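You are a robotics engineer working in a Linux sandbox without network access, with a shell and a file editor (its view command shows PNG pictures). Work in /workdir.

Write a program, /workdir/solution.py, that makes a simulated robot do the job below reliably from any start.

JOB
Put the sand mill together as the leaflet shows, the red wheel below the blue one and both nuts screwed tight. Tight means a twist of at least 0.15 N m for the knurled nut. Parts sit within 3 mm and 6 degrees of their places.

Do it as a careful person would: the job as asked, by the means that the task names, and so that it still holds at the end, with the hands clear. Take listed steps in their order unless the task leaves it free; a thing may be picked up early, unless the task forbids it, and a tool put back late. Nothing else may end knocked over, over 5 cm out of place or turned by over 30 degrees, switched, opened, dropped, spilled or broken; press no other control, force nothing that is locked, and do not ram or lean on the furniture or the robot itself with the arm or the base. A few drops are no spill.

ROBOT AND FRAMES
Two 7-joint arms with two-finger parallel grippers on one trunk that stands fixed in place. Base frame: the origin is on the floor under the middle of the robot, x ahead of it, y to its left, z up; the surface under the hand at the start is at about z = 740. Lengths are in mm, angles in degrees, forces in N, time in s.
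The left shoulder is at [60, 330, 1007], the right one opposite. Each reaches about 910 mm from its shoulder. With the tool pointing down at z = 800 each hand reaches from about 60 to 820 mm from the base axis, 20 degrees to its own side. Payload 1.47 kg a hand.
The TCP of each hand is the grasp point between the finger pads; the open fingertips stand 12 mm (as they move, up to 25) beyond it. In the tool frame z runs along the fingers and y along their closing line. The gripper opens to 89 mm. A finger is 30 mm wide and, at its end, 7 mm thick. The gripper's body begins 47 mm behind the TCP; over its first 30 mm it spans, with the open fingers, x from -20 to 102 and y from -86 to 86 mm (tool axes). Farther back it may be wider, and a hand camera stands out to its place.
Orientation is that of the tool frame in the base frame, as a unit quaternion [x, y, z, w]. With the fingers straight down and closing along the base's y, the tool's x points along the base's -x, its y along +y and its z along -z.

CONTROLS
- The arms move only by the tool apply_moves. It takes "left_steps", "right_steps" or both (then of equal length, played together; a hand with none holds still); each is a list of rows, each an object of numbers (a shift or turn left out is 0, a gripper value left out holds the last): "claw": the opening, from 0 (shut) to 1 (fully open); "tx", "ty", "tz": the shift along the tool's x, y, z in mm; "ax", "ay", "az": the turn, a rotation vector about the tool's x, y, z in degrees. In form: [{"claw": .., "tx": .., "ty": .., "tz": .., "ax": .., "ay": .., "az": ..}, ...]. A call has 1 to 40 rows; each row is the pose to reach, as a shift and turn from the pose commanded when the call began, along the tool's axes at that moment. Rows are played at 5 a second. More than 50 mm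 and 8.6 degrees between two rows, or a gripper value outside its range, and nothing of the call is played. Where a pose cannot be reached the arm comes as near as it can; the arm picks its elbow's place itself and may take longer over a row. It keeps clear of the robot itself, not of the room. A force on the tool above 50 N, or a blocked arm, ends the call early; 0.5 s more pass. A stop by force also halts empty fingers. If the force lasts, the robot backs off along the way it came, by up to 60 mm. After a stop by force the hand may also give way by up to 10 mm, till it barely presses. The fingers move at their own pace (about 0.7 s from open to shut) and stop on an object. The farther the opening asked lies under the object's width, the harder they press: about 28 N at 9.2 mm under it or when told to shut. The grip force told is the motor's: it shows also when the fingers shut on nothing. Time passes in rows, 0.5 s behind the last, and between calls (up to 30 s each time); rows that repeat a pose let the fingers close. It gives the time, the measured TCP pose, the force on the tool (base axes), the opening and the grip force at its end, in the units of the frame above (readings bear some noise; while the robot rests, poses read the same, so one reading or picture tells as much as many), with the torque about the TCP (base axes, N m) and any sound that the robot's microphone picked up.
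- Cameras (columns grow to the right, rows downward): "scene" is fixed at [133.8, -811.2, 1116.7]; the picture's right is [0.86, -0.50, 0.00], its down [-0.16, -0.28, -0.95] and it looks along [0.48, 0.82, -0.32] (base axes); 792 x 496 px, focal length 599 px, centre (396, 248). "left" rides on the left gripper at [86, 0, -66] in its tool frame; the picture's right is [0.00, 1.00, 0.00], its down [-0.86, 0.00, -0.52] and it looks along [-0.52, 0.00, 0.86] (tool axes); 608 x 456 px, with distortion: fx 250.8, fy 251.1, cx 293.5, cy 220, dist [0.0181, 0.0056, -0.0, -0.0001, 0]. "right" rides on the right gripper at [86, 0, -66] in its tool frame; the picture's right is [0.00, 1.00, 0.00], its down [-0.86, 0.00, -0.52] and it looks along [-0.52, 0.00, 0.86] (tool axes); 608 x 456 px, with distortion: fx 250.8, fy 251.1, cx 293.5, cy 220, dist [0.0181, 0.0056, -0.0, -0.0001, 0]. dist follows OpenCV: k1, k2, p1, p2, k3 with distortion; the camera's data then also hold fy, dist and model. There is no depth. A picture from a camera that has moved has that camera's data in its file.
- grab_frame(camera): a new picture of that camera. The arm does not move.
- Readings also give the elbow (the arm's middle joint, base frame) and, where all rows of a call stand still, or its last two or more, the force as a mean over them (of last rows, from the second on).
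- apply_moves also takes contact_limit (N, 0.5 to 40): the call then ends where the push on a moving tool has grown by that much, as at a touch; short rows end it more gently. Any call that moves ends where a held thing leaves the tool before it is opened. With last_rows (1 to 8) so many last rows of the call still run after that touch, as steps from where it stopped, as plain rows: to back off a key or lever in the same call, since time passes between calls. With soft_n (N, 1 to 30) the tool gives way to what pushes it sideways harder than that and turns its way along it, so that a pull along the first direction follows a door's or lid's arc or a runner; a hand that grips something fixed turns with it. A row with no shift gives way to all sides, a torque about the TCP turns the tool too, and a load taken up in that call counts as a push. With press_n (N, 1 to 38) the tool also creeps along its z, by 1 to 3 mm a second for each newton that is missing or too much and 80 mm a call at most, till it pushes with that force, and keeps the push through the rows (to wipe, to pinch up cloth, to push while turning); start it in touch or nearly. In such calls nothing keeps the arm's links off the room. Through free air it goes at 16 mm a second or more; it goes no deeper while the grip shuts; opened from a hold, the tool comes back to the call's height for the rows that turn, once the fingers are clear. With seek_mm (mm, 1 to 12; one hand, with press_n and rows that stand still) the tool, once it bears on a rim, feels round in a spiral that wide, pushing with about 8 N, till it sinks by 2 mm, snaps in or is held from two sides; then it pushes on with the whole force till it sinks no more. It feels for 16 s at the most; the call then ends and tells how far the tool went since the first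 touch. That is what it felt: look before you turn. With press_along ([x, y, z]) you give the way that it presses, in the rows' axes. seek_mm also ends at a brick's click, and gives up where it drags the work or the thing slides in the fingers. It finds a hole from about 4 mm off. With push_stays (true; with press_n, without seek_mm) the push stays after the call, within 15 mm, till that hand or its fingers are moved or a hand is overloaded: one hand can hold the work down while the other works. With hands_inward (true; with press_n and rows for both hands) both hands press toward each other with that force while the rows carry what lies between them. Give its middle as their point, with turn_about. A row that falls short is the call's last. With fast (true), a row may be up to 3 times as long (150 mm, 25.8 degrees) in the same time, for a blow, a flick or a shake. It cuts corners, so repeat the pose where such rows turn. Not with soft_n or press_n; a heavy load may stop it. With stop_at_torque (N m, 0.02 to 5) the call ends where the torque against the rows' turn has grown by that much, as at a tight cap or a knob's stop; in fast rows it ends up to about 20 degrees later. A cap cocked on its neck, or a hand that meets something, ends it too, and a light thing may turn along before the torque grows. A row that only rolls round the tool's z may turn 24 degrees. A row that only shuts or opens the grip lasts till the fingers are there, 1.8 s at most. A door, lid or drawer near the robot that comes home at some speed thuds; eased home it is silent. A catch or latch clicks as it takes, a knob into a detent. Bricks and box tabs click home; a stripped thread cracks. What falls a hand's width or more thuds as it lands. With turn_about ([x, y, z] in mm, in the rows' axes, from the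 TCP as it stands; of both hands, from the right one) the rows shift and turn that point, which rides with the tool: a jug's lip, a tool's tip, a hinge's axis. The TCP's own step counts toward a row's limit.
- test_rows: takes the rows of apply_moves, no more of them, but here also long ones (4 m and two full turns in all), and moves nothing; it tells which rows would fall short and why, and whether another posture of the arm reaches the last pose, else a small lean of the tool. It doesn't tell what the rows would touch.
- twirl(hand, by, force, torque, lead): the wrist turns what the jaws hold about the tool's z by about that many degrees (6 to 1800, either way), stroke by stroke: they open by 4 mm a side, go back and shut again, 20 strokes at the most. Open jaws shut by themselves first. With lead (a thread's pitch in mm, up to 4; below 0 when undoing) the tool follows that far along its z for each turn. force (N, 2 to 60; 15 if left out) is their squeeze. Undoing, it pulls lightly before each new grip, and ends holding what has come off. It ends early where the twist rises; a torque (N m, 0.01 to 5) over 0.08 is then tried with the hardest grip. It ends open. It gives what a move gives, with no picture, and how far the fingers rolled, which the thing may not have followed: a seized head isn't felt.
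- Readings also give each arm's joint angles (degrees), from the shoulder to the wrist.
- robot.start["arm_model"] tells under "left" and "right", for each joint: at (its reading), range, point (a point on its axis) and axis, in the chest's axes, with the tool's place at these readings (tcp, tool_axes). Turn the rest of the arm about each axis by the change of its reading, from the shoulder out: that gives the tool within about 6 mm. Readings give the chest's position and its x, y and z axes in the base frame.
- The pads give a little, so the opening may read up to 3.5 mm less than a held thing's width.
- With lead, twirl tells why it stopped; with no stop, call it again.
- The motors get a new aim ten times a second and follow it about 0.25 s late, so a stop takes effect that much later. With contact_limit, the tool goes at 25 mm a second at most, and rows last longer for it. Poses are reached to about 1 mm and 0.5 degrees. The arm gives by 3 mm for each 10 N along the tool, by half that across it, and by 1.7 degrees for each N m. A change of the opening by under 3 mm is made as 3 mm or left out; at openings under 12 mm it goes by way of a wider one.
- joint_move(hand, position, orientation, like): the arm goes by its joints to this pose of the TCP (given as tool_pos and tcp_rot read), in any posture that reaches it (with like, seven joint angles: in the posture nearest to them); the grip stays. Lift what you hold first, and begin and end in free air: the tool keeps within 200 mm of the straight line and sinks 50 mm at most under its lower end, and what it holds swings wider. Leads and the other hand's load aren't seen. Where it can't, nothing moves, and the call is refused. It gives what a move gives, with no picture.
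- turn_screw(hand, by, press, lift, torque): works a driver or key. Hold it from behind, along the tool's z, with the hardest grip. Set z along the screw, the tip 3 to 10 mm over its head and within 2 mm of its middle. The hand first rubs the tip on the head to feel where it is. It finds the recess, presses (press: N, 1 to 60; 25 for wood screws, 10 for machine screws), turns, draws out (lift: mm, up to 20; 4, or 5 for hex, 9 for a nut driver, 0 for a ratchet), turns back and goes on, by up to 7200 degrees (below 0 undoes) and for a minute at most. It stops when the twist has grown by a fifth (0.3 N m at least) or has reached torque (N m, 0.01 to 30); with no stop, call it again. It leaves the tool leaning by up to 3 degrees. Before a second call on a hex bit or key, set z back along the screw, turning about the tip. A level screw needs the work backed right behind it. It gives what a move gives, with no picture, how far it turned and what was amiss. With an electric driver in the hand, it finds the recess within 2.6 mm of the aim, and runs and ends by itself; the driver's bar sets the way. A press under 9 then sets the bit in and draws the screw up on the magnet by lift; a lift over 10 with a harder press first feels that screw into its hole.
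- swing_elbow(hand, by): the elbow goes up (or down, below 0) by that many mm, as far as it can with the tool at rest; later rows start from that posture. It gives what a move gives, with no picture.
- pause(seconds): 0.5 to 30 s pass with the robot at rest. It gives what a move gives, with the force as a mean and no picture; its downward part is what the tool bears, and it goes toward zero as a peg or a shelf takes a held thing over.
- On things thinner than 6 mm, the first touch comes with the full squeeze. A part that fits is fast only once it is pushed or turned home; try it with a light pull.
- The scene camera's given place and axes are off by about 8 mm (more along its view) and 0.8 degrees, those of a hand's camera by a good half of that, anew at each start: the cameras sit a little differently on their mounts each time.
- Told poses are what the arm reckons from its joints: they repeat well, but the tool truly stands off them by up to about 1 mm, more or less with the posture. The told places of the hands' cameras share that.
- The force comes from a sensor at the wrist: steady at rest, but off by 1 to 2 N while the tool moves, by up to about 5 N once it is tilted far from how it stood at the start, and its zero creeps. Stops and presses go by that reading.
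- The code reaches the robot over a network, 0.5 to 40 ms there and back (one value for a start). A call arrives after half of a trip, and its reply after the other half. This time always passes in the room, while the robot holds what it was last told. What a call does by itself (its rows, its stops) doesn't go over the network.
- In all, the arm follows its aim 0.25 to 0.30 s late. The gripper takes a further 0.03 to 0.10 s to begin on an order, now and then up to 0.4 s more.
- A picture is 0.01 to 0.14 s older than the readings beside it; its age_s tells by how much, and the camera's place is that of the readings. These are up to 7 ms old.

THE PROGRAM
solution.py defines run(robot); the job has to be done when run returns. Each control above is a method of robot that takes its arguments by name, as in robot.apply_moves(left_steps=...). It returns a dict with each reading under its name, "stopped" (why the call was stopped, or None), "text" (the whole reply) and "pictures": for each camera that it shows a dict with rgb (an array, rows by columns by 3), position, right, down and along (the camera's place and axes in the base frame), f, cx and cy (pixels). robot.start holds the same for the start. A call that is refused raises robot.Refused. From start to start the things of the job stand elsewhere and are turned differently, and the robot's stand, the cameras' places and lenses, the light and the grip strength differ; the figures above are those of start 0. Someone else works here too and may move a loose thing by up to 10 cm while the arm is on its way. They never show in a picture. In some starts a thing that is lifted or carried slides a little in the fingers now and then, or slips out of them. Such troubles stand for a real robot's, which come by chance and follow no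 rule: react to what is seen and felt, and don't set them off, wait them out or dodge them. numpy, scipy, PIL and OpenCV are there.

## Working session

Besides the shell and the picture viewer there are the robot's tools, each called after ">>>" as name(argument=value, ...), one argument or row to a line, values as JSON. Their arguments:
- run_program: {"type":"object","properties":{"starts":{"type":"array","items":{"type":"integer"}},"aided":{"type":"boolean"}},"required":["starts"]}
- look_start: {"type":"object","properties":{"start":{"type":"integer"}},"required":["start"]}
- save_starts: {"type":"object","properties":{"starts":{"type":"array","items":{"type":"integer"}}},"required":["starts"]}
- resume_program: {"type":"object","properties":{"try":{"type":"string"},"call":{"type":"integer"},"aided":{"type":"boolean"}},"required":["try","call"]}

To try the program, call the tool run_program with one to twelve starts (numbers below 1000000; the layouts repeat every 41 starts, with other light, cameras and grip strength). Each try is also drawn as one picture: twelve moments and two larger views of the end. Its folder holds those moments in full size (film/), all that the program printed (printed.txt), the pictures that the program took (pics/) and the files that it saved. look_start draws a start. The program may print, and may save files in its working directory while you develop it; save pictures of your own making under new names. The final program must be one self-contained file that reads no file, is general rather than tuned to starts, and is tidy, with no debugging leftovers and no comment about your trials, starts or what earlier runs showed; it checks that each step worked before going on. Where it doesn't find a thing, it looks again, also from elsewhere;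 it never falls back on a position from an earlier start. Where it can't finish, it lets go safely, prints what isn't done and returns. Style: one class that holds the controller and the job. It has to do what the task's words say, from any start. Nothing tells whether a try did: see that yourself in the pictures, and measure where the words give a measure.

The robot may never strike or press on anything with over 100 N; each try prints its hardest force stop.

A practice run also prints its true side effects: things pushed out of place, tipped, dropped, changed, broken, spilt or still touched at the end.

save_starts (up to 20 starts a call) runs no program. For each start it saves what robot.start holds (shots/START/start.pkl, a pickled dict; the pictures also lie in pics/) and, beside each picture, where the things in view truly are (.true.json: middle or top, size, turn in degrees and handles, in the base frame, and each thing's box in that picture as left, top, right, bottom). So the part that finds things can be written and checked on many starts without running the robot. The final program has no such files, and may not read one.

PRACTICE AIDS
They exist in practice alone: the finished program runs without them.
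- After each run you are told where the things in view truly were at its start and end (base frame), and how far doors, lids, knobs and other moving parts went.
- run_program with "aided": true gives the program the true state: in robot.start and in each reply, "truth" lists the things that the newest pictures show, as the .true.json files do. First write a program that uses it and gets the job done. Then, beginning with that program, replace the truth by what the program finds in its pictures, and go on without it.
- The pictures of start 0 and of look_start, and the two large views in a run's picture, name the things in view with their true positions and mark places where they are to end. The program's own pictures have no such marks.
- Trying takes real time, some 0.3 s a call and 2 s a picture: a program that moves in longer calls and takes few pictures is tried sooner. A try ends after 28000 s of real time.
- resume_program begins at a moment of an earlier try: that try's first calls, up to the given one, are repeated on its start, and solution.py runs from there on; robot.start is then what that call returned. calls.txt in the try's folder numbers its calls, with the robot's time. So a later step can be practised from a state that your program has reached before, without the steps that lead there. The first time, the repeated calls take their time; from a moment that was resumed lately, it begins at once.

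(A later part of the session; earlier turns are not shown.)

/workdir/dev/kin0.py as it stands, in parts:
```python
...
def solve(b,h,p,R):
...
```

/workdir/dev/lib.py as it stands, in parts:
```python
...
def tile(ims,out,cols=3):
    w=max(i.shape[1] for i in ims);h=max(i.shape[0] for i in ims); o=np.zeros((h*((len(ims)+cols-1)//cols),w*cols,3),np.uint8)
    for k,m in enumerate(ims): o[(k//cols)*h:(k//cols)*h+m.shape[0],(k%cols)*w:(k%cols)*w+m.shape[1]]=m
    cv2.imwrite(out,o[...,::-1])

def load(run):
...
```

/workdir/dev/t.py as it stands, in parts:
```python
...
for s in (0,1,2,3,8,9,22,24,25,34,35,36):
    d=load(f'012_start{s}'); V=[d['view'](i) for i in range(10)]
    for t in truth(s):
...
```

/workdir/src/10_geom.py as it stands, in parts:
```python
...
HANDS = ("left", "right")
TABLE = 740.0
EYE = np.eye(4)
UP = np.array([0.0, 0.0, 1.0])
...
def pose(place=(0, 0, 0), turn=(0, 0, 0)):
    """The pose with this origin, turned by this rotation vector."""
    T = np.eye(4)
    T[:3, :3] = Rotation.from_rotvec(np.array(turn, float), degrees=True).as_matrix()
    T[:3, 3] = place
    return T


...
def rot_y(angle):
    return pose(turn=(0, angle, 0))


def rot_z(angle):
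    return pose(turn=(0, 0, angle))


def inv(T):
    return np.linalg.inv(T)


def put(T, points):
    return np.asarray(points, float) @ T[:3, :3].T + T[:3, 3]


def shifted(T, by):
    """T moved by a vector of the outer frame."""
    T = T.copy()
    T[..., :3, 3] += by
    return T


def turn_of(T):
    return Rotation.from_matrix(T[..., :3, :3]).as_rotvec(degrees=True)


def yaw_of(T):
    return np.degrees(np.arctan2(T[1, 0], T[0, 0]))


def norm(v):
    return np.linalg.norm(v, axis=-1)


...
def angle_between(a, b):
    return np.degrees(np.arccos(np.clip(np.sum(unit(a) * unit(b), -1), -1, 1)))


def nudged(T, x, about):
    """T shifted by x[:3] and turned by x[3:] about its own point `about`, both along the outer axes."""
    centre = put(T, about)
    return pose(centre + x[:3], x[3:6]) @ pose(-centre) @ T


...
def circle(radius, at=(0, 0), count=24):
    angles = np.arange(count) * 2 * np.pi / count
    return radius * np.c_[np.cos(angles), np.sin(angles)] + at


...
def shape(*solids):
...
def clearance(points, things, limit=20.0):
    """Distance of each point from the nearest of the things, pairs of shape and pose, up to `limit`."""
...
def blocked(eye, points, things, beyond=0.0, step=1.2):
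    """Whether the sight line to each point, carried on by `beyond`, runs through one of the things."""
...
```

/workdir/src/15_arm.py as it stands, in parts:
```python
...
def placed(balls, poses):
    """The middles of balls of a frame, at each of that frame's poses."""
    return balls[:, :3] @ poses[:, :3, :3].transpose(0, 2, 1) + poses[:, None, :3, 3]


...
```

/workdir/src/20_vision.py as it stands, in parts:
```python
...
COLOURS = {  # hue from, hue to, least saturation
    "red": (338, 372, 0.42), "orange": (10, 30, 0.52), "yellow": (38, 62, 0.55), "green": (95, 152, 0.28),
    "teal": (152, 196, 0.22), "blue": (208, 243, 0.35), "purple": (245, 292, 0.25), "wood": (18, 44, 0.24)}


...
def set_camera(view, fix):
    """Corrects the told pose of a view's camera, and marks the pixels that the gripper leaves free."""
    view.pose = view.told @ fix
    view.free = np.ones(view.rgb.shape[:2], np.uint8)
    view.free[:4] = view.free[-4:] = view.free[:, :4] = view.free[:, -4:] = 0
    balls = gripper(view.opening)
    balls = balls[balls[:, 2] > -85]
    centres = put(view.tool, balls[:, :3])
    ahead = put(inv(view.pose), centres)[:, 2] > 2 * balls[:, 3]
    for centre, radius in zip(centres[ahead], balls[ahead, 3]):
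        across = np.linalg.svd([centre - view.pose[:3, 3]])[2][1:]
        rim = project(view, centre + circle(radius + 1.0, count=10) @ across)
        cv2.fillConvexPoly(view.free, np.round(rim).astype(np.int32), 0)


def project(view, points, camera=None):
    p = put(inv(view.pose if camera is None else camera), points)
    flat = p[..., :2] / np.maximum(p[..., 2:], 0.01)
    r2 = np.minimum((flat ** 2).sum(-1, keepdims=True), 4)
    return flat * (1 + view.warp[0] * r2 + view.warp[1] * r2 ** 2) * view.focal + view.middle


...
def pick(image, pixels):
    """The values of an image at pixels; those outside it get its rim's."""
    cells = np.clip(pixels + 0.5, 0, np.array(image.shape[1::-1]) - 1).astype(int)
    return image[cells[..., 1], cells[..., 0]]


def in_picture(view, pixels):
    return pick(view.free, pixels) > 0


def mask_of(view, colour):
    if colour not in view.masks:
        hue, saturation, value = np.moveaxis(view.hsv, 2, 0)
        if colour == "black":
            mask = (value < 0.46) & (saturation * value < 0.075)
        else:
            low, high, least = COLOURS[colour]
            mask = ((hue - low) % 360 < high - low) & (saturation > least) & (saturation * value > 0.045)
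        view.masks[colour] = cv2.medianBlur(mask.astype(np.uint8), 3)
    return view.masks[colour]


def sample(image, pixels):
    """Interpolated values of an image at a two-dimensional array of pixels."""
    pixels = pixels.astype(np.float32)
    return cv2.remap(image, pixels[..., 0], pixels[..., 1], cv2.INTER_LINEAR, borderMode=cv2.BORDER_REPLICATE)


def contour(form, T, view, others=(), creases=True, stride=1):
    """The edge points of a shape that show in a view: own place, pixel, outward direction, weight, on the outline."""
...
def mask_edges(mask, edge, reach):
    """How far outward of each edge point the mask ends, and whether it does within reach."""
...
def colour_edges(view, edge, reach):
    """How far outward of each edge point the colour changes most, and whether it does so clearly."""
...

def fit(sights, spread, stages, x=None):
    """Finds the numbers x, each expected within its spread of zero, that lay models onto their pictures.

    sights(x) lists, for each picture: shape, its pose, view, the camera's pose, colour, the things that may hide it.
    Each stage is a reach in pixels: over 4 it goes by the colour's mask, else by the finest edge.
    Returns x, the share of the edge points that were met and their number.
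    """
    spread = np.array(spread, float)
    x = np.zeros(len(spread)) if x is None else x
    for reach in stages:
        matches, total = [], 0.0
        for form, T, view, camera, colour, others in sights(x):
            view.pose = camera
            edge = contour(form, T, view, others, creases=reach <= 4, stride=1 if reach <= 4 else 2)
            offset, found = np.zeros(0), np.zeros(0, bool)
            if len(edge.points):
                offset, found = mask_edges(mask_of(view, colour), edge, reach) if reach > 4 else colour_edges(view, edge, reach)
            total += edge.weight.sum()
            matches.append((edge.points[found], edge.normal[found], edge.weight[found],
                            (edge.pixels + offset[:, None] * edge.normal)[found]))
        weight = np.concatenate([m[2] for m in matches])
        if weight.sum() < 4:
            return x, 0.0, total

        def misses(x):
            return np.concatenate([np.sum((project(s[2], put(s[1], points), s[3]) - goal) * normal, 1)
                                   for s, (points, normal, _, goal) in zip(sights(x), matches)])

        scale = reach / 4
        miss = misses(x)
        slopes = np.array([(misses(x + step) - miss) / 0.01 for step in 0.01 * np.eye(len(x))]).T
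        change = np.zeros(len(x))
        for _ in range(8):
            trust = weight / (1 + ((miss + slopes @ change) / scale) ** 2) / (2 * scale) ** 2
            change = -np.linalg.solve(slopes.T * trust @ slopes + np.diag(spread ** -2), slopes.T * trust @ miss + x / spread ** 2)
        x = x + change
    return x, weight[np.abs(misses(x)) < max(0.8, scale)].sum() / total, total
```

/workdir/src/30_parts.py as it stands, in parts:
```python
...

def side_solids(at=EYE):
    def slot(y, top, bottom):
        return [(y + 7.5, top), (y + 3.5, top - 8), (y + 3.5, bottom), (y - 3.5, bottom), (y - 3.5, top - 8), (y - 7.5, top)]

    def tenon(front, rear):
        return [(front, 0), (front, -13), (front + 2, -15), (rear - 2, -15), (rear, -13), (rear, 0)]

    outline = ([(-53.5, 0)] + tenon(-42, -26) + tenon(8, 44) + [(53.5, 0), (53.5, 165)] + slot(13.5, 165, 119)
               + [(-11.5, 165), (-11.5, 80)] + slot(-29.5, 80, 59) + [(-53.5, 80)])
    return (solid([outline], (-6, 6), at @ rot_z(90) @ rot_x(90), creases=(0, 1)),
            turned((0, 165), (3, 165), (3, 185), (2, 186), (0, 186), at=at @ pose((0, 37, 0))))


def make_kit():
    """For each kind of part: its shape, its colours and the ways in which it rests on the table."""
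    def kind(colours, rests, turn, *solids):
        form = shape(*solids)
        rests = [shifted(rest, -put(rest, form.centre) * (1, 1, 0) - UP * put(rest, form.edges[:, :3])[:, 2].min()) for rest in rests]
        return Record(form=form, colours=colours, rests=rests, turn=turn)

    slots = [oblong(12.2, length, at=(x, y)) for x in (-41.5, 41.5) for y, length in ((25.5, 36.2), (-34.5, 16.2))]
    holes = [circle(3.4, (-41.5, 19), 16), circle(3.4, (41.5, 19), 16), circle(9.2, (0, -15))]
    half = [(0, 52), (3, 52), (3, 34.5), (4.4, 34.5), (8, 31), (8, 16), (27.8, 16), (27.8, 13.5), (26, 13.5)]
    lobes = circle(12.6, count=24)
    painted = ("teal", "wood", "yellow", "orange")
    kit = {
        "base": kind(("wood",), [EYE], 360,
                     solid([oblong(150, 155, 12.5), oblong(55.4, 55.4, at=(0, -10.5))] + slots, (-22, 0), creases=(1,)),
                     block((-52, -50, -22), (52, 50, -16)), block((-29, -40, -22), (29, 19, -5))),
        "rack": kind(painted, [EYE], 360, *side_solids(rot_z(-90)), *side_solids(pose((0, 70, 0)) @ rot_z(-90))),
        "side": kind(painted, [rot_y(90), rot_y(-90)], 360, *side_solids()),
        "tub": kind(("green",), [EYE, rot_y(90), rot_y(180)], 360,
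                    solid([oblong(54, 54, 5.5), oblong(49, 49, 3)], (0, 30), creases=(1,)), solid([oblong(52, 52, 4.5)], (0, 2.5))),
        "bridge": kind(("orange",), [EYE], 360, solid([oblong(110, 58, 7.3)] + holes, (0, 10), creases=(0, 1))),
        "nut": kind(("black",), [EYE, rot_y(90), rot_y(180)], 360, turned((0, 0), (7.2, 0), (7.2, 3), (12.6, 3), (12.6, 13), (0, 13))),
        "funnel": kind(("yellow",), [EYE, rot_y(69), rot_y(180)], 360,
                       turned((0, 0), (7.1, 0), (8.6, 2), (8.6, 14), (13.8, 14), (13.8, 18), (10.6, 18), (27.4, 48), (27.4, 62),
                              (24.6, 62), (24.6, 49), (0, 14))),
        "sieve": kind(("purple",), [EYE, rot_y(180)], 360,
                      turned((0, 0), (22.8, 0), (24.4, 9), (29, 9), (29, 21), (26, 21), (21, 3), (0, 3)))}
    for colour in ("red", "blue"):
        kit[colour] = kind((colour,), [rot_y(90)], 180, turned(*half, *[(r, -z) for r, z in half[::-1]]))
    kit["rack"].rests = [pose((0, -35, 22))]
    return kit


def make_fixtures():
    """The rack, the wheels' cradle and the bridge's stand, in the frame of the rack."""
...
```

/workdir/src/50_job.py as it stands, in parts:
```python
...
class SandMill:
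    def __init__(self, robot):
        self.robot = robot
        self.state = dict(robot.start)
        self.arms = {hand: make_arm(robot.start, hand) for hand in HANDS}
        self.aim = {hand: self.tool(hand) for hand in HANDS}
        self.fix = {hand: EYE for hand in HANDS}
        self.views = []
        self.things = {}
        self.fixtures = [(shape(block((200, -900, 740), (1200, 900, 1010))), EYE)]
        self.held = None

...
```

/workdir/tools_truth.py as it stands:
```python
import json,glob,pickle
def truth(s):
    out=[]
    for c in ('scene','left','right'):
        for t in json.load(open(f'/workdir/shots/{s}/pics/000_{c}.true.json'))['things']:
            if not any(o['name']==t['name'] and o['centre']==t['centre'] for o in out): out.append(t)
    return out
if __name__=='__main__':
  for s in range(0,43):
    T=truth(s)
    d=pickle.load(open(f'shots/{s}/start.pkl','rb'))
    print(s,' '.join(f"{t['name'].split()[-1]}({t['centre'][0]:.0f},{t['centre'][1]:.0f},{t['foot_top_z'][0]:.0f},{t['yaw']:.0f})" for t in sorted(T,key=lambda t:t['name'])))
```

```bash
cd /workdir && python - <<'E'
s=open('/workdir/src/20_vision.py').read()
s=s.replace('''    "red": (338, 372, 0.42), "orange": (10, 30, 0.52), "yellow": (38, 62, 0.55), "green": (95, 152, 0.28),
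    "teal": (152, 196, 0.22), "blue": (208, 243, 0.35), "purple": (245, 292, 0.25), "wood": (18, 44, 0.24)}
''','''    "red": (338, 370, 0.35), "orange": (12, 30, 0.48), "yellow": (39, 62, 0.5), "green": (100, 156, 0.2),
    "teal": (158, 200, 0.2), "blue": (208, 241, 0.3), "purple": (243, 292, 0.2), "wood": (22, 44, 0.19)}
COARSE, FINE = (14, 8, 4), (3, 1.5, 1)  # how far from where it is expected an edge is sought, stage by stage
''')
a=s.index('def mask_of'); b=s.index('def sample')
s=s[:a]+'''def mask_of(view, colours):
    if colours not in view.masks:
        hue, saturation, value = np.moveaxis(view.hsv, 2, 0)
        mask = (value < 0.58) & (saturation * value < 0.08) & ("black" in colours)
        for low, high, least in (COLOURS[name] for name in colours if name in COLOURS):
            mask |= ((hue - low) % 360 < high - low) & (saturation > least) & (saturation * value > 0.06)
        view.masks[colours] = cv2.medianBlur(mask.astype(np.uint8), 3)
    return view.masks[colours]


'''+s[b:]
a=s.index('def fit(')
s=s[:a]+'''def fit(sights, spread, stages, x=None):
    """Finds the numbers x, each expected within its spread of zero, that lay models onto their pictures.

    sights(x) lists, for each picture: kind of part, its pose, view, the camera's pose, the things that may hide it.
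    Coarse stages go by the colour's mask, fine ones by the sharpest edge.
    Returns x, the share of the edge points that were met and their number.
    """
    spread = np.array(spread, float)
    x = np.zeros(len(spread)) if x is None else x
    for stage in stages:
        coarse = stage > FINE[0]
        matches, total = [], 0.0
        for kind, T, view, camera, others in sights(x):
            view.pose = camera
            edge = contour(kind.form, T, view, others, creases=not coarse, stride=1 + coarse)
            reach = max(stage * view.focal[0] / norm(put(T, kind.form.centre) - camera[:3, 3]), 3 if coarse else 1.3 + stage / 3)
            offset, found = np.zeros(0), np.zeros(0, bool)
            if len(edge.points):
                offset, found = mask_edges(mask_of(view, kind.colours), edge, reach) if coarse else colour_edges(view, edge, reach)
            total += edge.weight.sum()
            matches.append(Record(points=edge.points[found], normal=edge.normal[found], weight=edge.weight[found],
                                  goal=(edge.pixels + offset[:, None] * edge.normal)[found], scale=np.full(found.sum(), reach / 4)))
        weight, scale = np.concatenate([m.weight for m in matches]), np.concatenate([m.scale for m in matches])
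        if weight.sum() < 4:
            return x, 0.0, total

        def misses(x):
            return np.concatenate([np.sum((project(view, put(T, m.points), camera) - m.goal) * m.normal, 1)
                                   for (_, T, view, camera, _), m in zip(sights(x), matches)])

        miss = misses(x)
        slopes = np.array([(misses(x + step) - miss) / 0.01 for step in 0.01 * np.eye(len(x))]).T
        change = np.zeros(len(x))
        for _ in range(8):
            trust = weight / (1 + ((miss + slopes @ change) / scale) ** 2) / (2 * scale) ** 2
            change = -np.linalg.solve(slopes.T * trust @ slopes + np.diag(spread ** -2), slopes.T * trust @ miss + x / spread ** 2)
        x = x + change
    return x, weight[np.abs(misses(x)) < np.maximum(1.0, 1.5 * scale)].sum() / total, total


FLAT = (30, 30, 1e-3, 1e-3, 1e-3, 20)  # the spreads of a thing that slides on the table, and of one that may lie anyhow
LOOSE = (15, 15, 8, 6, 6, 15)


def refine(kind, T, views, others, spread, stages=COARSE + FINE):
    """The pose near T in which a part fits its pictures best, and the share of its edges that are then met."""
    def sights(x):
        moved = nudged(T, x, kind.form.centre)
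        return [(kind, moved, view, view.pose, others) for view in views]

    x, share, _ = fit(sights, spread, stages)
    return nudged(T, x, kind.form.centre), share


def showing(kind, T, views, others, count=4):
    """The views that show a part best."""
    points = put(T, kind.form.core)
    worth = np.array([(in_picture(view, project(view, points)) & ~blocked(view.pose[:3, 3], points, others, -3, 2.5)).mean() ** 2
                      / norm(points.mean(0) - view.pose[:3, 3]) for view in views])
    return [views[k] for k in np.argsort(-worth)[:count] if worth[k] > max(0.15 * worth.max(), 1e-4)]


def likeness(kind, poses, views, others):
    """For each pose, how well the part's colour fills its outline in the views and ends there: 1 at best."""
    ways = circle(1, count=12).T
    score, weight = np.zeros(len(poses)), np.full(len(poses), 0.2)
    for view in views:
        pixels = project(view, placed(kind.form.core, poses))
        middle = pixels.mean(1, keepdims=True)
        rim = np.take_along_axis(pixels, ((pixels - middle) @ ways).argmax(1)[..., None], 1)
        ring = middle + 1.55 * (rim - middle) + 1.5 * ways.T
        seen = in_picture(view, pixels) & ~blocked(view.pose[:3, 3], put(poses[len(poses) // 2], kind.form.core), others, -3, 2.5).all()
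        mask = mask_of(view, kind.colours[:1])
        score += (pick(mask, pixels) * seen).mean(1) - (pick(mask, ring) * in_picture(view, ring)).mean(1) * seen.mean(1)
        weight += seen.mean(1)
    return score / weight


def blots(kind, views, others, height, count=3):
    """The likeliest places for the middle of a part at this height: where its colour shows in all views."""
    grid = np.stack(np.meshgrid(np.arange(230, 980, 5.0), np.arange(-680, 680, 5.0), [height], indexing="ij"), -1)[:, :, 0]
    coloured, seen = np.zeros(grid.shape[:2]), np.full(grid.shape[:2], 0.4)
    for view in views:
        pixels = project(view, grid)
        free = in_picture(view, pixels) & (norm(grid - view.pose[:3, 3]) < 650)
        coloured += pick(mask_of(view, kind.colours[:1]), pixels) * free
        seen += free
    share = coloured / seen * (clearance(grid.reshape(-1, 3), others, 4.0) > 3).reshape(seen.shape)
    size = kind.form.radius / 5
    share = cv2.GaussianBlur(share, (0, 0), 0.4 * size) - cv2.GaussianBlur(share, (0, 0), 1.1 * size)
    peaks = (share >= cv2.dilate(share, np.ones((5, 5)))) & (share > 0.06)
    return grid[peaks][np.argsort(-share[peaks])[:count]]


def search(kind, views, others, support=TABLE, rests=None, spread=LOOSE):
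    """Seeks a part in the views, at rest at about this height. Returns its pose and how sure that is, up to 1."""
    rests = kind.rests if rests is None else rests
    shifts = [(x, y, 0) for x in (0, -1, 1) for y in (0, -1, 1)]
    guesses = []
    for place in blots(kind, views, others, support + put(rests[0], kind.form.centre)[2]):
        for rest in rests:
            upright = kind.form.solids[0].span is None and abs(rest[2, 2]) > 0.99
            yaws = (0,) if upright else np.arange(0, 360, 12)
            poses = np.array([shifted(rot_z(yaw) @ rest, (*place[:2], support)) for yaw in yaws])
            poses = np.concatenate([shifted(poses, np.array(shift) * kind.form.radius / 7) for shift in shifts])
            score = likeness(kind, poses, views, others)
            for _ in range(kind.ways):
                best = poses[score.argmax()]
                guesses.append((score.max(), best))
                score[np.abs(turn_of(poses @ inv(best))[:, 2]) < 50] = -1
    guesses.sort(key=lambda guess: -guess[0])
    found = (None, 0.0)
    for score, T in guesses[:6]:
        near = showing(kind, T, views, others)
        if near and score > max(0.2, guesses[0][0] - 0.2):
            T, share = refine(kind, T, near, others, spread)
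            sure = share * np.clip(1.5 * likeness(kind, T[None], near, others)[0], 0, 1)
            found = max(found, (T, sure), key=lambda pair: pair[1])
    return found


'''
open('/workdir/src/20_vision.py','w').write(s)
s=open('/workdir/src/30_parts.py').read()
s=s.replace("def kind(colours, rests, turn, *solids)","def kind(colours, rests, ways, *solids)").replace("turn=turn","ways=ways")
s=s.replace('kind(("wood",), [EYE], 360','kind(("wood",), [EYE], 4').replace('kind(painted, [EYE], 360','kind(painted, [EYE], 2').replace('rot_y(-90)], 360','rot_y(-90)], 2').replace('kind(("orange",), [EYE], 360','kind(("orange",), [EYE], 2').replace('], 360,','], 1,').replace('], 180,','], 1,')
s=s.replace("    lobes = circle(12.6, count=24)\n","")
open('/workdir/src/30_parts.py','w').write(s)
E
cat > dev/t_det.py <<'E'
from lib import *
from tools_truth import truth
kit=make_kit(); FX=make_fixtures()
def cmp(name,kind,T,TR):
    if T is None: return 'NONE'
    key={'red':'wheel','blue':'wheel','rack':'side'}.get(name,name)
    c=put(T,kind.form.centre if name!='rack' else (0,0,85.5))
    t=min((t for t in TR if key in t['name']),key=lambda t:norm(np.array(t['centre'])-c))
    yaw=yaw_of(T) if key!='wheel' else np.degrees(np.arctan2(T[1,2],T[0,2]))
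    per={'base':360,'bridge':360,'tub':90,'wheel':180,'side':360}.get(key)
    dy=((yaw-t['yaw']-90*(name=='rack')+per/2)%per-per/2) if per else 0
    return f"{np.round(c-t['centre'],1)} dy{dy:.1f} tilt{angle_between(T[:3,2],UP):.0f}"
if __name__=='__main__':
  for s in map(int,sys.argv[1:]):
    d=load(f'012_start{s}'); V=[d['view'](i) for i in range(10)]; TR=truth(s); others=[]; t0=time.time()
    T,q=search(kit['rack'],V,others,spread=FLAT); print(s,'rack',round(q,2),cmp('rack',kit['rack'],T,TR),round(time.time()-t0,1))
    others=[(f,T) for f in FX]+[(kit['rack'].form,T)]
    T,q=search(kit['base'],V,others,spread=FLAT); print(s,'base',round(q,2),cmp('base',kit['base'],T,TR),round(time.time()-t0,1))
E
python dev/t_det.py 0 1 2 3 8 9 22 24 25 34 35 36
```

```text
0 rack 0.19 [22.1  7.5  0.5] dy-159.8 tilt0 0.8
0 base 0.48 [-0.3 -2.9 -0. ] dy-0.8 tilt0 1.6
1 rack 0.12 [48.3 -4.9  0.5] dy166.9 tilt0 0.8
1 base 0.57 [-2.   2.6 -0. ] dy0.7 tilt0 1.6
2 rack 0.11 [-10.4  -0.1   0.5] dy-130.0 tilt0 0.8
2 base 0.45 [-0.8 -2.9 -0. ] dy-89.7 tilt0 1.5
3 rack 0.18 [ 2.3 -3.4  0.5] dy-3.5 tilt0 0.7
3 base 0.74 [ 0.6 -1.  -0. ] dy0.4 tilt0 1.4
8 rack 0.15 [ 16.1 -11.6   0.5] dy13.2 tilt0 0.8
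8 base 0.31 [ 2.5 -6.3  0. ] dy76.6 tilt0 1.7
9 rack 0.22 [-2.9 -4.7  0.5] dy-0.8 tilt0 0.7
9 base 0.55 [-4.7 -4.   0. ] dy0.0 tilt0 1.4
22 rack 0.21 [-2.3 -3.5  0.5] dy-0.3 tilt0 0.8
22 base 0.62 [-0.9 -0.6 -0. ] dy0.5 tilt0 1.6
24 rack 0.17 [-8.4 -9.5  0.5] dy-4.0 tilt0 0.9
24 base 0.62 [-3.2 -2.3 -0. ] dy0.3 tilt0 1.6
25 rack 0.13 [32.6 10.4  0.5] dy-170.7 tilt0 0.8
25 base 0.54 [-3.7  1.5  0. ] dy-0.2 tilt0 1.6
34 rack 0.27 [-0.4  0.9  0.5] dy0.1 tilt0 0.8
34 base 0.51 [-0.3  1.4 -0. ] dy0.4 tilt0 1.5
35 rack 0.21 [-3.4 -5.1  0.5] dy-0.5 tilt0 0.9
35 base 0.66 [-3.4 -8.7 -0. ] dy1.0 tilt0 1.7
36 rack 0.12 [63.6 13.9  0.5] dy79.6 tilt0 0.7
36 base 0.52 [-2.8 -9.9 -0. ] dy0.0 tilt0 1.9
```

```bash
cd /workdir && cat >> src/20_vision.py <<'E'
def calibrate(things, views, fix, stages):
    """Finds how one camera truly sits on its mount, from its views of things that stand level: pairs of kind and pose.

    Returns the mount's correction as six numbers, the things' poses and the share of their edges that are met.
    """
    def poses(x):
        return [nudged(T, np.array([dx, dy, 0, 0, 0, yaw]), kind.form.centre) for (kind, T), (dx, dy, yaw) in zip(things, x[6:].reshape(-1, 3))]

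    def sights(x):
        mount, moved = pose(x[:3], x[3:6]), poses(x)
        return [(things[k][0], moved[k], view, view.told @ mount, others[k]) for k, view in pairs]

    others = [[(other.form, T) for other, T in things if other is not kind] for kind, _ in things]
    pairs = [(k, view) for k, (kind, T) in enumerate(things) for view in showing(kind, T, views, others[k], 9)]
    x, share, _ = fit(sights, [8, 8, 12, 0.6, 0.6, 0.6] + [20, 20, 10] * len(things), stages, np.r_[fix, np.zeros(3 * len(things))])
    return x[:6], poses(x), share


E
python - <<'E'
s=open('/workdir/src/20_vision.py').read()
s=s.replace("    view.pose = view.told @ fix\n","    view.pose = view.told @ pose(fix[:3], fix[3:])\n")
s=s.replace('''        for kind, T, view, camera, others in sights(x):
            view.pose = camera
            edge =''','''        for kind, T, view, camera, others in sights(x):
            view = Record(**{**vars(view), "pose": camera})
            edge =''')
open('/workdir/src/20_vision.py','w').write(s)
s=open('/workdir/src/50_job.py').read()
s=s.replace("self.fix = {hand: EYE for hand in HANDS}","self.fix = {hand: np.zeros(6) for hand in HANDS}")
open('/workdir/src/50_job.py','w').write(s)
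s=open('/workdir/src/30_parts.py').read()
s=s.replace('kind(("wood",), [EYE], 4','kind(("wood",), [EYE], 1')
open('/workdir/src/30_parts.py','w').write(s)
s=open('/workdir/dev/t_det.py').read()
s=s[:s.index("  for s in map")]+'''  for s in map(int,sys.argv[1:]):
    d=load(f'012_start{s}'); V=[d['view'](i,np.zeros(6)) for i in range(10)]; TR=truth(s); others=[]; t0=time.time()
    T,q=search(kit['base'],V,others,spread=FLAT); print(s,'base',round(q,2),cmp('base',kit['base'],T,TR),round(time.time()-t0,1))
    fixes={}
    for h in HANDS:
        W=[v for v in V if v.hand==h]
        R=[calibrate([(kit['base'],T@rot_z(a))],W,np.zeros(6),COARSE+FINE) for a in (0,90,180,270)]
        fix,(Tb,),q=max(R,key=lambda r:r[2]); print('  ',h,np.round([r[2] for r in R],2),fix,cmp('base',kit['base'],Tb,TR),round(time.time()-t0,1))
        for v in W: set_camera(v,fix)
        fixes[h]=fix
    others=[(kit['base'].form,Tb)]
    T,q=search(kit['rack'],V,others,spread=FLAT); print('   rack',round(q,2),cmp('rack',kit['rack'],T,TR),round(time.time()-t0,1))
    for h in HANDS:
        W=[v for v in V if v.hand==h]
        fix,(Tb2,Tr),q=calibrate([(kit['base'],Tb),(kit['rack'],T)],W,fixes[h],FINE); print('  ',h,round(q,2),fix,cmp('base',kit['base'],Tb2,TR),cmp('rack',kit['rack'],Tr,TR))
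        for v in W: set_camera(v,fix)
        fixes[h]=fix
    pickle.dump((fixes,Tb2,Tr),open(f'/workdir/dev/cal{s}.pkl','wb'))
'''
open('/workdir/dev/t_det.py','w').write(s)
E
(python dev/t_det.py 0 1 2 3 8 9 > /tmp/a.txt & python dev/t_det.py 22 24 25 34 35 36 > /tmp/b.txt; wait); cat /tmp/a.txt /tmp/b.txt
```

```text
0 base 0.48 [-0.3 -2.9 -0. ] dy-0.8 tilt0 0.3
   left [0.92 0.54 0.79 0.52] [-1.33 -1.13  8.32 -0.15 -0.    0.53] [-0.6  0.7 -0. ] dy-0.6 tilt0 1.0
   right [0.96 0.58 0.84 0.61] [ 4.   -1.44 -2.88  0.04  0.46 -0.28] [-0.5  0.5 -0. ] dy-0.3 tilt0 1.7
   rack 0.14 [15.5 12.1  0.5] dy-162.3 tilt0 2.6
   left 0.52 [-0.83 -1.73  8.74 -0.2  -0.07  0.42] [-0.5  0.7 -0. ] dy-0.5 tilt0 [16.1 12.5  0.5] dy-162.5 tilt0
   right 0.59 [ 4.61 -1.15 -3.07  0.06  0.39 -0.26] [-0.2  0.7 -0. ] dy-0.4 tilt0 [17.1 12.9  0.5] dy-162.7 tilt0
1 base 0.38 [-2.1  0.3 -0. ] dy90.4 tilt0 0.3
   left [0.5  0.78 0.53 0.92] [ 1.39  2.94  1.34 -0.09  0.36  0.18] [ 1.1 -0.3 -0. ] dy0.6 tilt0 1.0
   right [0.55 0.81 0.52 0.93] [-4.31  0.85  1.95  0.09  0.16  0.13] [ 0.5 -0.5 -0. ] dy0.5 tilt0 1.9
   rack 0.17 [49.7 -2.8  0.5] dy160.9 tilt0 2.8
   left 0.58 [ 1.69  3.26  1.96 -0.06  0.33  0.09] [ 1.6 -0.2 -0. ] dy0.7 tilt0 [50.4 -3.6  0.5] dy160.1 tilt0
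   right 0.75 [-4.28  0.91  1.9   0.09  0.16  0.14] [ 0.5 -0.4 -0. ] dy0.5 tilt0 [51.2  1.6  0.5] dy162.3 tilt0
2 base 0.44 [-1.1 -3.1 -0. ] dy89.9 tilt0 0.3
   left [0.55 0.79 0.58 0.91] [-6.07 -3.71  6.86  0.19  0.62  0.14] [-1.  -0.6 -0. ] dy0.2 tilt0 0.9
   right [0.56 0.8  0.57 0.94] [ 0.54  5.62  0.64 -0.13  0.17 -0.49] [-2.  -0.8 -0. ] dy0.4 tilt0 1.6
   rack 0.27 [-0.4 -0.4  0.5] dy-0.1 tilt0 2.5
   left 0.89 [-5.27 -3.98  7.46  0.15  0.52 -0.  ] [-0.6 -0.4 -0. ] dy0.3 tilt0 [-0.4 -0.1  0.5] dy-0.0 tilt0
   right 0.9 [ 0.05  5.6   0.25 -0.12  0.24 -0.55] [-2.4 -0.6 -0. ] dy0.5 tilt0 [-2.6 -0.4  0.5] dy0.3 tilt0
3 base 0.4 [ 3.4 -1.6 -0. ] dy-89.9 tilt0 0.3
   left [0.6  0.97 0.58 0.84] [-1.36 -2.01 -3.93 -0.08  0.    0.05] [-1.6 -1.8 -0. ] dy0.3 tilt0 1.0
   right [0.61 0.94 0.56 0.82] [ 4.23  0.35 -6.53 -0.21  0.15  0.15] [-0.7 -0.2 -0. ] dy0.4 tilt0 1.8
   rack 0.3 [-1.5 -1.6  0.5] dy-0.2 tilt0 2.7
   left 0.92 [-1.79 -1.21 -4.13 -0.    0.07  0.07] [-1.5 -1.8 -0. ] dy0.4 tilt0 [-0.9 -1.9  0.5] dy-0.2 tilt0
   right 0.91 [ 4.02  0.44 -6.61 -0.19  0.18  0.13] [-0.8 -0.2 -0. ] dy0.5 tilt0 [-1.1  0.   0.5] dy-0.0 tilt0
8 base 0.28 [ -0.1 -15.9   0. ] dy71.6 tilt0 0.3
   left [0.51 0.8  0.5  0.93] [ 0.53 -1.13 11.3   0.26  0.64 -0.22] [-0.1  0.6  0. ] dy0.4 tilt0 1.0
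   right [0.55 0.82 0.56 0.96] [ 4.21 -0.65  2.58  0.03  0.59 -0.19] [0.2 0.5 0. ] dy0.4 tilt0 1.9
   rack 0.29 [-0.   0.2  0.5] dy-0.0 tilt0 2.8
   left 0.9 [ 0.11 -1.16 11.25  0.25  0.68 -0.2 ] [-0.2  0.5  0. ] dy0.4 tilt0 [-0.1 -0.1  0.5] dy-0.1 tilt0
   right 0.9 [ 4.02 -0.34  2.38  0.04  0.62 -0.2 ] [0.2 0.8 0. ] dy0.4 tilt0 [0.7 0.8 0.5] dy-0.0 tilt0
9 base 0.55 [-4.7 -4.   0. ] dy0.0 tilt0 0.3
   left [0.96 0.5  0.79 0.47] [ 5.01  3.16  4.29 -0.11 -0.06 -0.67] [-0.2  0.1  0. ] dy0.6 tilt0 1.0
   right [0.96 0.5  0.82 0.52] [ 4.56 -5.19  2.73 -0.12 -0.27 -0.01] [1.2 0.3 0. ] dy0.4 tilt0 1.8
   rack 0.14 [ 5.7 -4.9  0.5] dy-12.2 tilt0 2.7
   left 0.63 [ 4.95  2.94  4.18 -0.13 -0.05 -0.66] [-0.2  0.1  0. ] dy0.6 tilt0 [ 5.8 -4.9  0.5] dy-12.1 tilt0
   right 0.66 [ 4.22 -5.06  2.71 -0.1  -0.25 -0.04] [1.  0.1 0. ] dy0.4 tilt0 [ 2.9 -6.1  0.5] dy-17.1 tilt0
22 base 0.44 [-2.7 -1.6 -0. ] dy-91.2 tilt0 0.3
   left [0.56 0.91 0.52 0.78] [ 1.26  3.31 -7.18 -0.07  0.02 -0.52] [-1.2 -1.4 -0. ] dy0.1 tilt0 0.9
   right [0.62 0.95 0.62 0.82] [ 2.21  1.82  0.61  0.11 -0.3   0.13] [ 0.5 -0.6 -0. ] dy0.3 tilt0 1.6
   rack 0.27 [-0.8 -0.5  0.5] dy0.0 tilt0 2.7
   left 0.91 [-0.05  3.39 -6.89 -0.08  0.16 -0.54] [-0.8 -1.4 -0. ] dy0.2 tilt0 [-0.9 -0.9  0.5] dy-0.0 tilt0
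   right 0.9 [ 3.14  2.82  0.16  0.21 -0.42  0.13] [ 0.7 -0.6 -0. ] dy0.2 tilt0 [0.7 0.3 0.5] dy0.2 tilt0
24 base 0.35 [-0.6 -2.9  0. ] dy90.4 tilt0 0.3
   left [0.4  0.62 0.41 0.75] [ 7.61 -0.63  9.06  0.42  0.26  0.01] [-0.4 -0.5  0. ] dy0.5 tilt0 1.1
   right [0.45 0.79 0.5  0.94] [ 0.15  2.35 -0.99 -0.01  0.22 -0.24] [-1.6  0.   0. ] dy0.6 tilt0 1.9
   rack 0.21 [ -0.7 -11.8   0.5] dy0.3 tilt0 2.8
   left 0.6 [ 7.36 -0.19  8.97  0.43  0.28  0.11] [-0.3 -0.4  0. ] dy0.4 tilt0 [ -0.9 -12.    0.5] dy-0.1 tilt0
   right 0.7 [ 0.8   1.99 -1.42 -0.05  0.14 -0.26] [-1.8  0.1  0. ] dy0.6 tilt0 [ -2.7 -12.3   0.5] dy-0.0 tilt0
25 base 0.47 [-3.6  1.7  0. ] dy179.8 tilt0 0.3
   left [0.73 0.51 0.86 0.48] [-2.82 -3.14 -0.09  0.37 -0.11 -0.03] [-0.3  0.3  0. ] dy-0.5 tilt0 1.0
   right [0.85 0.53 0.97 0.56] [-0.04  1.94  8.08  0.09 -0.1   0.26] [-0.2  0.1  0. ] dy-0.5 tilt0 1.8
   rack 0.13 [-22.   34.4   0.5] dy-55.8 tilt0 2.7
   left 0.55 [-2.84 -2.95 -0.29  0.38 -0.1   0.01] [-0.4  0.3  0. ] dy-0.5 tilt0 [-21.6 -34.9   0.5] dy-56.4 tilt0
   right 0.58 [ 0.2   1.55  7.91  0.05 -0.12  0.27] [-0.3  0.2  0. ] dy-0.5 tilt0 [-21.5 -34.7   0.5] dy-56.0 tilt0
34 base 0.43 [-0.3  1.4 -0. ] dy-179.6 tilt0 0.3
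   left [0.8  0.52 0.95 0.52] [ 0.69 -0.16 -4.2  -0.43 -0.13  0.16] [-0.1  0.8 -0. ] dy0.0 tilt0 1.0
   right [0.81 0.5  0.94 0.5 ] [-2.51 -0.83 -2.14 -0.11  0.16  0.69] [ 1.3  0.4 -0. ] dy0.1 tilt0 1.8
   rack 0.35 [-0.5  0.5  0.5] dy0.0 tilt0 2.7
   left 0.9 [ 0.6  -0.01 -4.33 -0.41 -0.11  0.15] [-0.1  0.8 -0. ] dy0.1 tilt0 [-0.5  0.6  0.5] dy0.0 tilt0
   right 0.88 [-2.13 -0.32 -1.76 -0.07  0.12  0.73] [ 1.8  0.5 -0. ] dy0.0 tilt0 [ 1.9 -0.   0.5] dy-0.1 tilt0
35 base 0.66 [-3.4 -8.7 -0. ] dy1.0 tilt0 0.3
   left [0.85 0.53 0.74 0.51] [ 5.74  0.81 -3.13  0.11 -0.13 -0.16] [-0.4  0.4 -0. ] dy0.5 tilt0 1.1
   right [0.97 0.5  0.82 0.53] [ 5.59 -0.07 -3.08 -0.21  0.28  0.79] [ 0.2  0.5 -0. ] dy0.5 tilt0 1.9
   rack 0.1 [2.3 3.5 0.5] dy-18.4 tilt0 2.7
   left 0.52 [ 6.12  0.81 -2.94  0.12 -0.17 -0.18] [-0.4  0.5 -0. ] dy0.5 tilt0 [2.6 3.3 0.5] dy-17.6 tilt0
   right 0.64 [ 4.42 -0.31 -2.72 -0.2   0.41  0.8 ] [-0.   0.2 -0. ] dy0.6 tilt0 [0.3 2.9 0.5] dy-19.9 tilt0
36 base 0.5 [-2.7 -9.9 -0. ] dy-180.0 tilt0 0.3
   left [0.8  0.58 0.91 0.54] [ 0.44  0.28  2.77 -0.04 -0.19 -0.46] [ 1.4  1.8 -0. ] dy0.5 tilt0 1.0
   right [0.81 0.54 0.93 0.53] [ 3.26  3.87 -1.   -0.05  0.8  -0.  ] [ 0.7 -0.3 -0. ] dy0.4 tilt0 1.8
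   rack 0.1 [-14.1  20.9   0.5] dy-37.9 tilt0 2.6
   left 0.53 [ 0.82 -0.08  3.24 -0.07 -0.24 -0.58] [ 1.8  1.8 -0. ] dy0.6 tilt0 [-14.2  21.2   0.5] dy-37.6 tilt0
   right 0.57 [ 1.5   3.95 -0.95 -0.03  1.02  0.08] [ 0.6 -0.3 -0. ] dy0.4 tilt0 [-14.3  21.3   0.5] dy-37.0 tilt0
```

```bash
cd /workdir && python - <<'E'
s=open('/workdir/src/20_vision.py').read()
a=s.index('def search('); b=s.index('def calibrate(')
s=s[:a]+'''def climb(kind, T, views, others):
    """The best likeness near a pose, and the pose that has it."""
    for size in (1, 1, 0.5, 0.5, 0.25):
        steps = size * np.array([(x, y, 0, 0, 0, 0) for x, y in circle(kind.form.radius / 6, count=6)] + [(0,) * 6])
        poses = np.array([nudged(T, step + (0, 0, 0, 0, 0, size * yaw), kind.form.centre) for yaw in (0, -10, 10) for step in steps])
        score = likeness(kind, poses, views, others)
        T = poses[score.argmax()]
    return score.max(), T


def search(kind, views, others, support=TABLE, rests=None, spread=LOOSE):
    """Seeks a part in the views, at rest at about this height. Returns its pose and how sure that is, up to 1."""
    rests = kind.rests if rests is None else rests
    guesses = []
    for place in blots(kind, views, others, support + put(rests[0], kind.form.centre)[2]):
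        for rest in rests:
            round_all_ways = kind.form.solids[0].span is None and abs(rest[2, 2]) > 0.99
            yaws = np.arange(0, 360, 360 if round_all_ways else 15)
            poses = np.array([shifted(rot_z(yaw) @ rest, (*place[:2], support)) for yaw in yaws])
            score = likeness(kind, poses, views, others)
            for _ in range(kind.ways):
                best = score.argmax()
                if score[best] > 0.1:
                    guesses.append(climb(kind, poses[best], views, others))
                score[np.abs((yaws - yaws[best] + 180) % 360 - 180) < 40] = -1
    guesses.sort(key=lambda guess: -guess[0])
    found = (None, 0.0)
    for score, T in guesses[:5]:
        near = showing(kind, T, views, others)
        if near and score > max(0.2, guesses[0][0] - 0.2):
            T, share = refine(kind, T, near, others, spread)
            sure = share * np.clip(1.5 * likeness(kind, T[None], near, others)[0], 0, 1)
            log("    guess", round(score, 2), p6(T), round(share, 2), round(sure, 2))  # dev
            found = max(found, (T, sure), key=lambda pair: pair[1])
    return found


'''+s[b:]
open('/workdir/src/20_vision.py','w').write(s)
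s=open('/workdir/src/30_parts.py').read()
s=s.replace('kind(painted, [EYE], 2','kind(painted, [EYE], 6')
s=s.replace('''    kit["rack"].rests = [pose((0, -35, 22))]
''','''    kit["rack"].rests = [pose((0, -35, 22))]
    paint = np.array([(0, y, z) for y in (-46, -20, -4, 24, 47) for z in (32, 58, 85, 112, 142) if y > -10 or z < 60])
    kit["side"].form.core = paint
    kit["rack"].form.core = np.vstack([put(place, paint) for place in RACK_SLOTS])
''')
s=s.replace("*side_solids(rot_z(-90)), *side_solids(pose((0, 70, 0)) @ rot_z(-90))","*side_solids(RACK_SLOTS[0]), *side_solids(RACK_SLOTS[1])")
s=s.replace("def side_solids","RACK_SLOTS = (rot_z(-90), pose((0, 70, 0)) @ rot_z(-90))\n\n\ndef side_solids")
open('/workdir/src/30_parts.py','w').write(s)
s=open('/workdir/dev/lib.py').read()
s+='''
VERB=os.environ.get('V')
def log(*a):
    if VERB: print(*a)
def p6(T): return np.r_[T[:3,3],turn_of(T)]
'''
open('/workdir/dev/lib.py','w').write(s)
E
(V=1 python dev/t_det.py 0 1 2 3 8 9 > /tmp/a.txt & V=1 python dev/t_det.py 22 24 25 34 35 36 > /tmp/b.txt; wait); cat /tmp/a.txt /tmp/b.txt | grep -v "left\|right" | cut -c1-100 | grep -B2 rack | grep -v '^--'
```

```text
    guess 0.55 [691.84 251.79 762.    -0.    -0.   141.45] 0.26 0.14
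    guess 0.54 [627.33 230.81 762.    -0.     0.   -57.88] 0.26 0.12
   rack 0.55 [-0.6  0.   0.5] dy-0.2 tilt0 3.4
    guess 0.47 [ 703.5   312.06  762.      0.      0.   -137.01] 0.29 0.15
    guess 0.45 [731.58 242.07 762.    -0.     0.    56.42] 0.27 0.13
   rack 0.57 [-0.1 -0.   0.5] dy0.0 tilt0 3.6
    guess 0.45 [ 693.98  260.32  762.      0.     -0.   -141.52] 0.26 0.12
    guess 0.43 [688.   218.7  762.    -0.    -0.   -41.59] 0.28 0.13
   rack 0.47 [-0.4 -0.4  0.5] dy-0.1 tilt0 3.3
    guess 0.49 [738.28 300.79 762.    -0.    -0.    55.57] 0.31 0.12
    guess 0.45 [673.81 317.39 762.    -0.     0.   -58.7 ] 0.32 0.11
   rack 0.5 [-1.5 -1.6  0.5] dy-0.2 tilt0 3.4
    guess 0.52 [627.16 228.54 762.    -0.    -0.   -69.75] 0.25 0.11
    guess 0.51 [ 663.08  264.89  762.     -0.      0.   -160.35] 0.33 0.16
   rack 0.36 [-0.5 -3.7  0.5] dy-0.2 tilt0 3.7
    guess 0.54 [ 649.58  358.96  762.      0.      0.   -131.95] 0.24 0.12
    guess 0.54 [664.33 303.17 762.     0.     0.    18.36] 0.29 0.12
   rack 0.2 [44.5 -6.9  0.5] dy160.5 tilt0 3.7
    guess 0.45 [ 694.03  209.92  762.     -0.     -0.   -128.98] 0.26 0.09
    guess 0.44 [ 733.14  214.68  762.     -0.      0.   -179.87] 0.56 0.24
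   rack 0.45 [-0.8 -0.5  0.5] dy0.0 tilt0 3.3
    guess 0.54 [577.73 140.97 762.    -0.    -0.    55.98] 0.23 0.11
    guess 0.53 [ 534.92  204.2   762.      0.     -0.   -121.67] 0.19 0.07
   rack 0.57 [-0.8  0.1  0.5] dy0.2 tilt0 3.9
    guess 0.53 [630.83  93.74 762.     0.     0.    56.75] 0.23 0.11
    guess 0.53 [ 634.35  172.74  762.     -0.     -0.   -168.03] 0.29 0.16
   rack 0.64 [-1.  -0.1  0.5] dy-0.1 tilt0 3.8
    guess 0.5 [ 693.83  266.74  762.     -0.      0.   -127.9 ] 0.35 0.15
    guess 0.5 [ 693.83  266.74  762.     -0.      0.   -127.9 ] 0.35 0.15
   rack 0.5 [-0.5  0.5  0.5] dy0.0 tilt0 3.5
    guess 0.54 [639.25 203.28 762.     0.    -0.   137.51] 0.24 0.11
    guess 0.53 [571.86 179.09 762.    -0.     0.   -59.04] 0.25 0.11
   rack 0.59 [-1.2  0.3  0.5] dy-0.0 tilt0 3.7
    guess 0.5 [623.55 190.69 762.    -0.     0.   -67.26] 0.32 0.13
    guess 0.49 [ 647.77  208.73  762.     -0.     -0.   -150.2 ] 0.31 0.13
   rack 0.53 [0.3 1.3 0.5] dy0.1 tilt0 3.6
```

```bash
cd /workdir && cat > dev/t.py <<'E'
from t_det import *
for s in (9,8,0):
    d=load(f'012_start{s}'); fixes,Tb,Tr=pickle.load(open(f'dev/cal{s}.pkl','rb')); V=[d['view'](i,fixes[d['pics'][i]['hand']]) for i in range(10)]
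    S=min((t['centre'] for t in truth(s) if 'side' in t['name']),key=lambda c:c[1]); T=pose((S[0],S[1],762)); k=kit['rack']
    print(S,blots(k,V,[],740+107))
    print(np.array([likeness(k,np.array([shifted(T,(x,y,0)) for y in range(-30,31,6)]),V,[]) for x in range(-30,31,10)]))
    print([round(likeness(k,T[None],[v],[])[0],2) for v in V])
ims=[]
for v in V[:6]:
    im=v.rgb.astype(np.uint8).copy(); im[mask_of(v,('teal',))>0]=(0,255,255)
    for p in project(v,put(T,k.form.core)): cv2.circle(im,tuple(np.round(p).astype(int)),2,(255,0,0),-1)
    ims.append(im)
tile(ims,'v/a.jpg')
E
python dev/t.py
```

```text
[642.0, 295.0, 847.0] [[655. 305. 847.]]
[[0.26 0.28 0.32 0.34 0.37 0.37 0.42 0.41 0.35 0.34 0.3 ]
 [0.31 0.29 0.32 0.35 0.4  0.46 0.46 0.43 0.42 0.35 0.35]
 [0.33 0.35 0.38 0.38 0.39 0.48 0.49 0.5  0.44 0.39 0.35]
 [0.34 0.37 0.4  0.44 0.49 0.65 0.59 0.51 0.45 0.43 0.41]
 [0.32 0.35 0.39 0.41 0.5  0.62 0.6  0.54 0.48 0.44 0.4 ]
 [0.33 0.33 0.39 0.43 0.47 0.47 0.5  0.54 0.47 0.47 0.42]
 [0.27 0.3  0.34 0.35 0.38 0.5  0.45 0.47 0.46 0.46 0.45]]
[np.float64(0.2), np.float64(0.72), np.float64(0.15), np.float64(0.67), np.float64(0.35), np.float64(0.72), np.float64(0.61), np.float64(0.75), np.float64(0.0), np.float64(0.69)]
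[642.0, 195.0, 847.0] [[670. 225. 847.]]
[[0.27 0.32 0.31 0.37 0.4  0.39 0.39 0.38 0.36 0.31 0.25]
 [0.3  0.33 0.35 0.39 0.42 0.45 0.44 0.43 0.4  0.35 0.33]
 [0.32 0.35 0.37 0.4  0.4  0.49 0.45 0.49 0.42 0.36 0.34]
 [0.26 0.34 0.4  0.45 0.55 0.6  0.56 0.49 0.45 0.41 0.37]
 [0.28 0.34 0.4  0.44 0.54 0.63 0.59 0.53 0.46 0.41 0.35]
 [0.33 0.36 0.4  0.45 0.49 0.47 0.5  0.48 0.45 0.42 0.38]
 [0.27 0.32 0.37 0.4  0.4  0.48 0.42 0.45 0.45 0.42 0.39]]
[np.float64(0.5), np.float64(0.7), np.float64(0.09), np.float64(0.44), np.float64(0.11), np.float64(0.63), np.float64(0.7), np.float64(0.62), np.float64(0.66), np.float64(0.66)]
[642.0, 195.0, 847.0] [[670. 230. 847.]]
[[0.29 0.31 0.32 0.36 0.42 0.42 0.38 0.37 0.38 0.32 0.27]
 [0.3  0.33 0.36 0.39 0.41 0.48 0.46 0.44 0.41 0.35 0.32]
 [0.32 0.36 0.39 0.42 0.43 0.5  0.47 0.49 0.45 0.37 0.35]
 [0.26 0.35 0.41 0.47 0.54 0.63 0.58 0.5  0.46 0.41 0.39]
 [0.28 0.36 0.41 0.44 0.56 0.67 0.6  0.55 0.47 0.43 0.37]
 [0.33 0.36 0.38 0.45 0.51 0.5  0.51 0.49 0.48 0.42 0.4 ]
 [0.26 0.31 0.37 0.4  0.41 0.5  0.43 0.47 0.45 0.44 0.39]]
[np.float64(0.55), np.float64(0.72), np.float64(0.09), np.float64(0.59), np.float64(0.18), np.float64(0.65), np.float64(0.6), np.float64(0.66), np.float64(0.62), np.float64(0.68)]
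```

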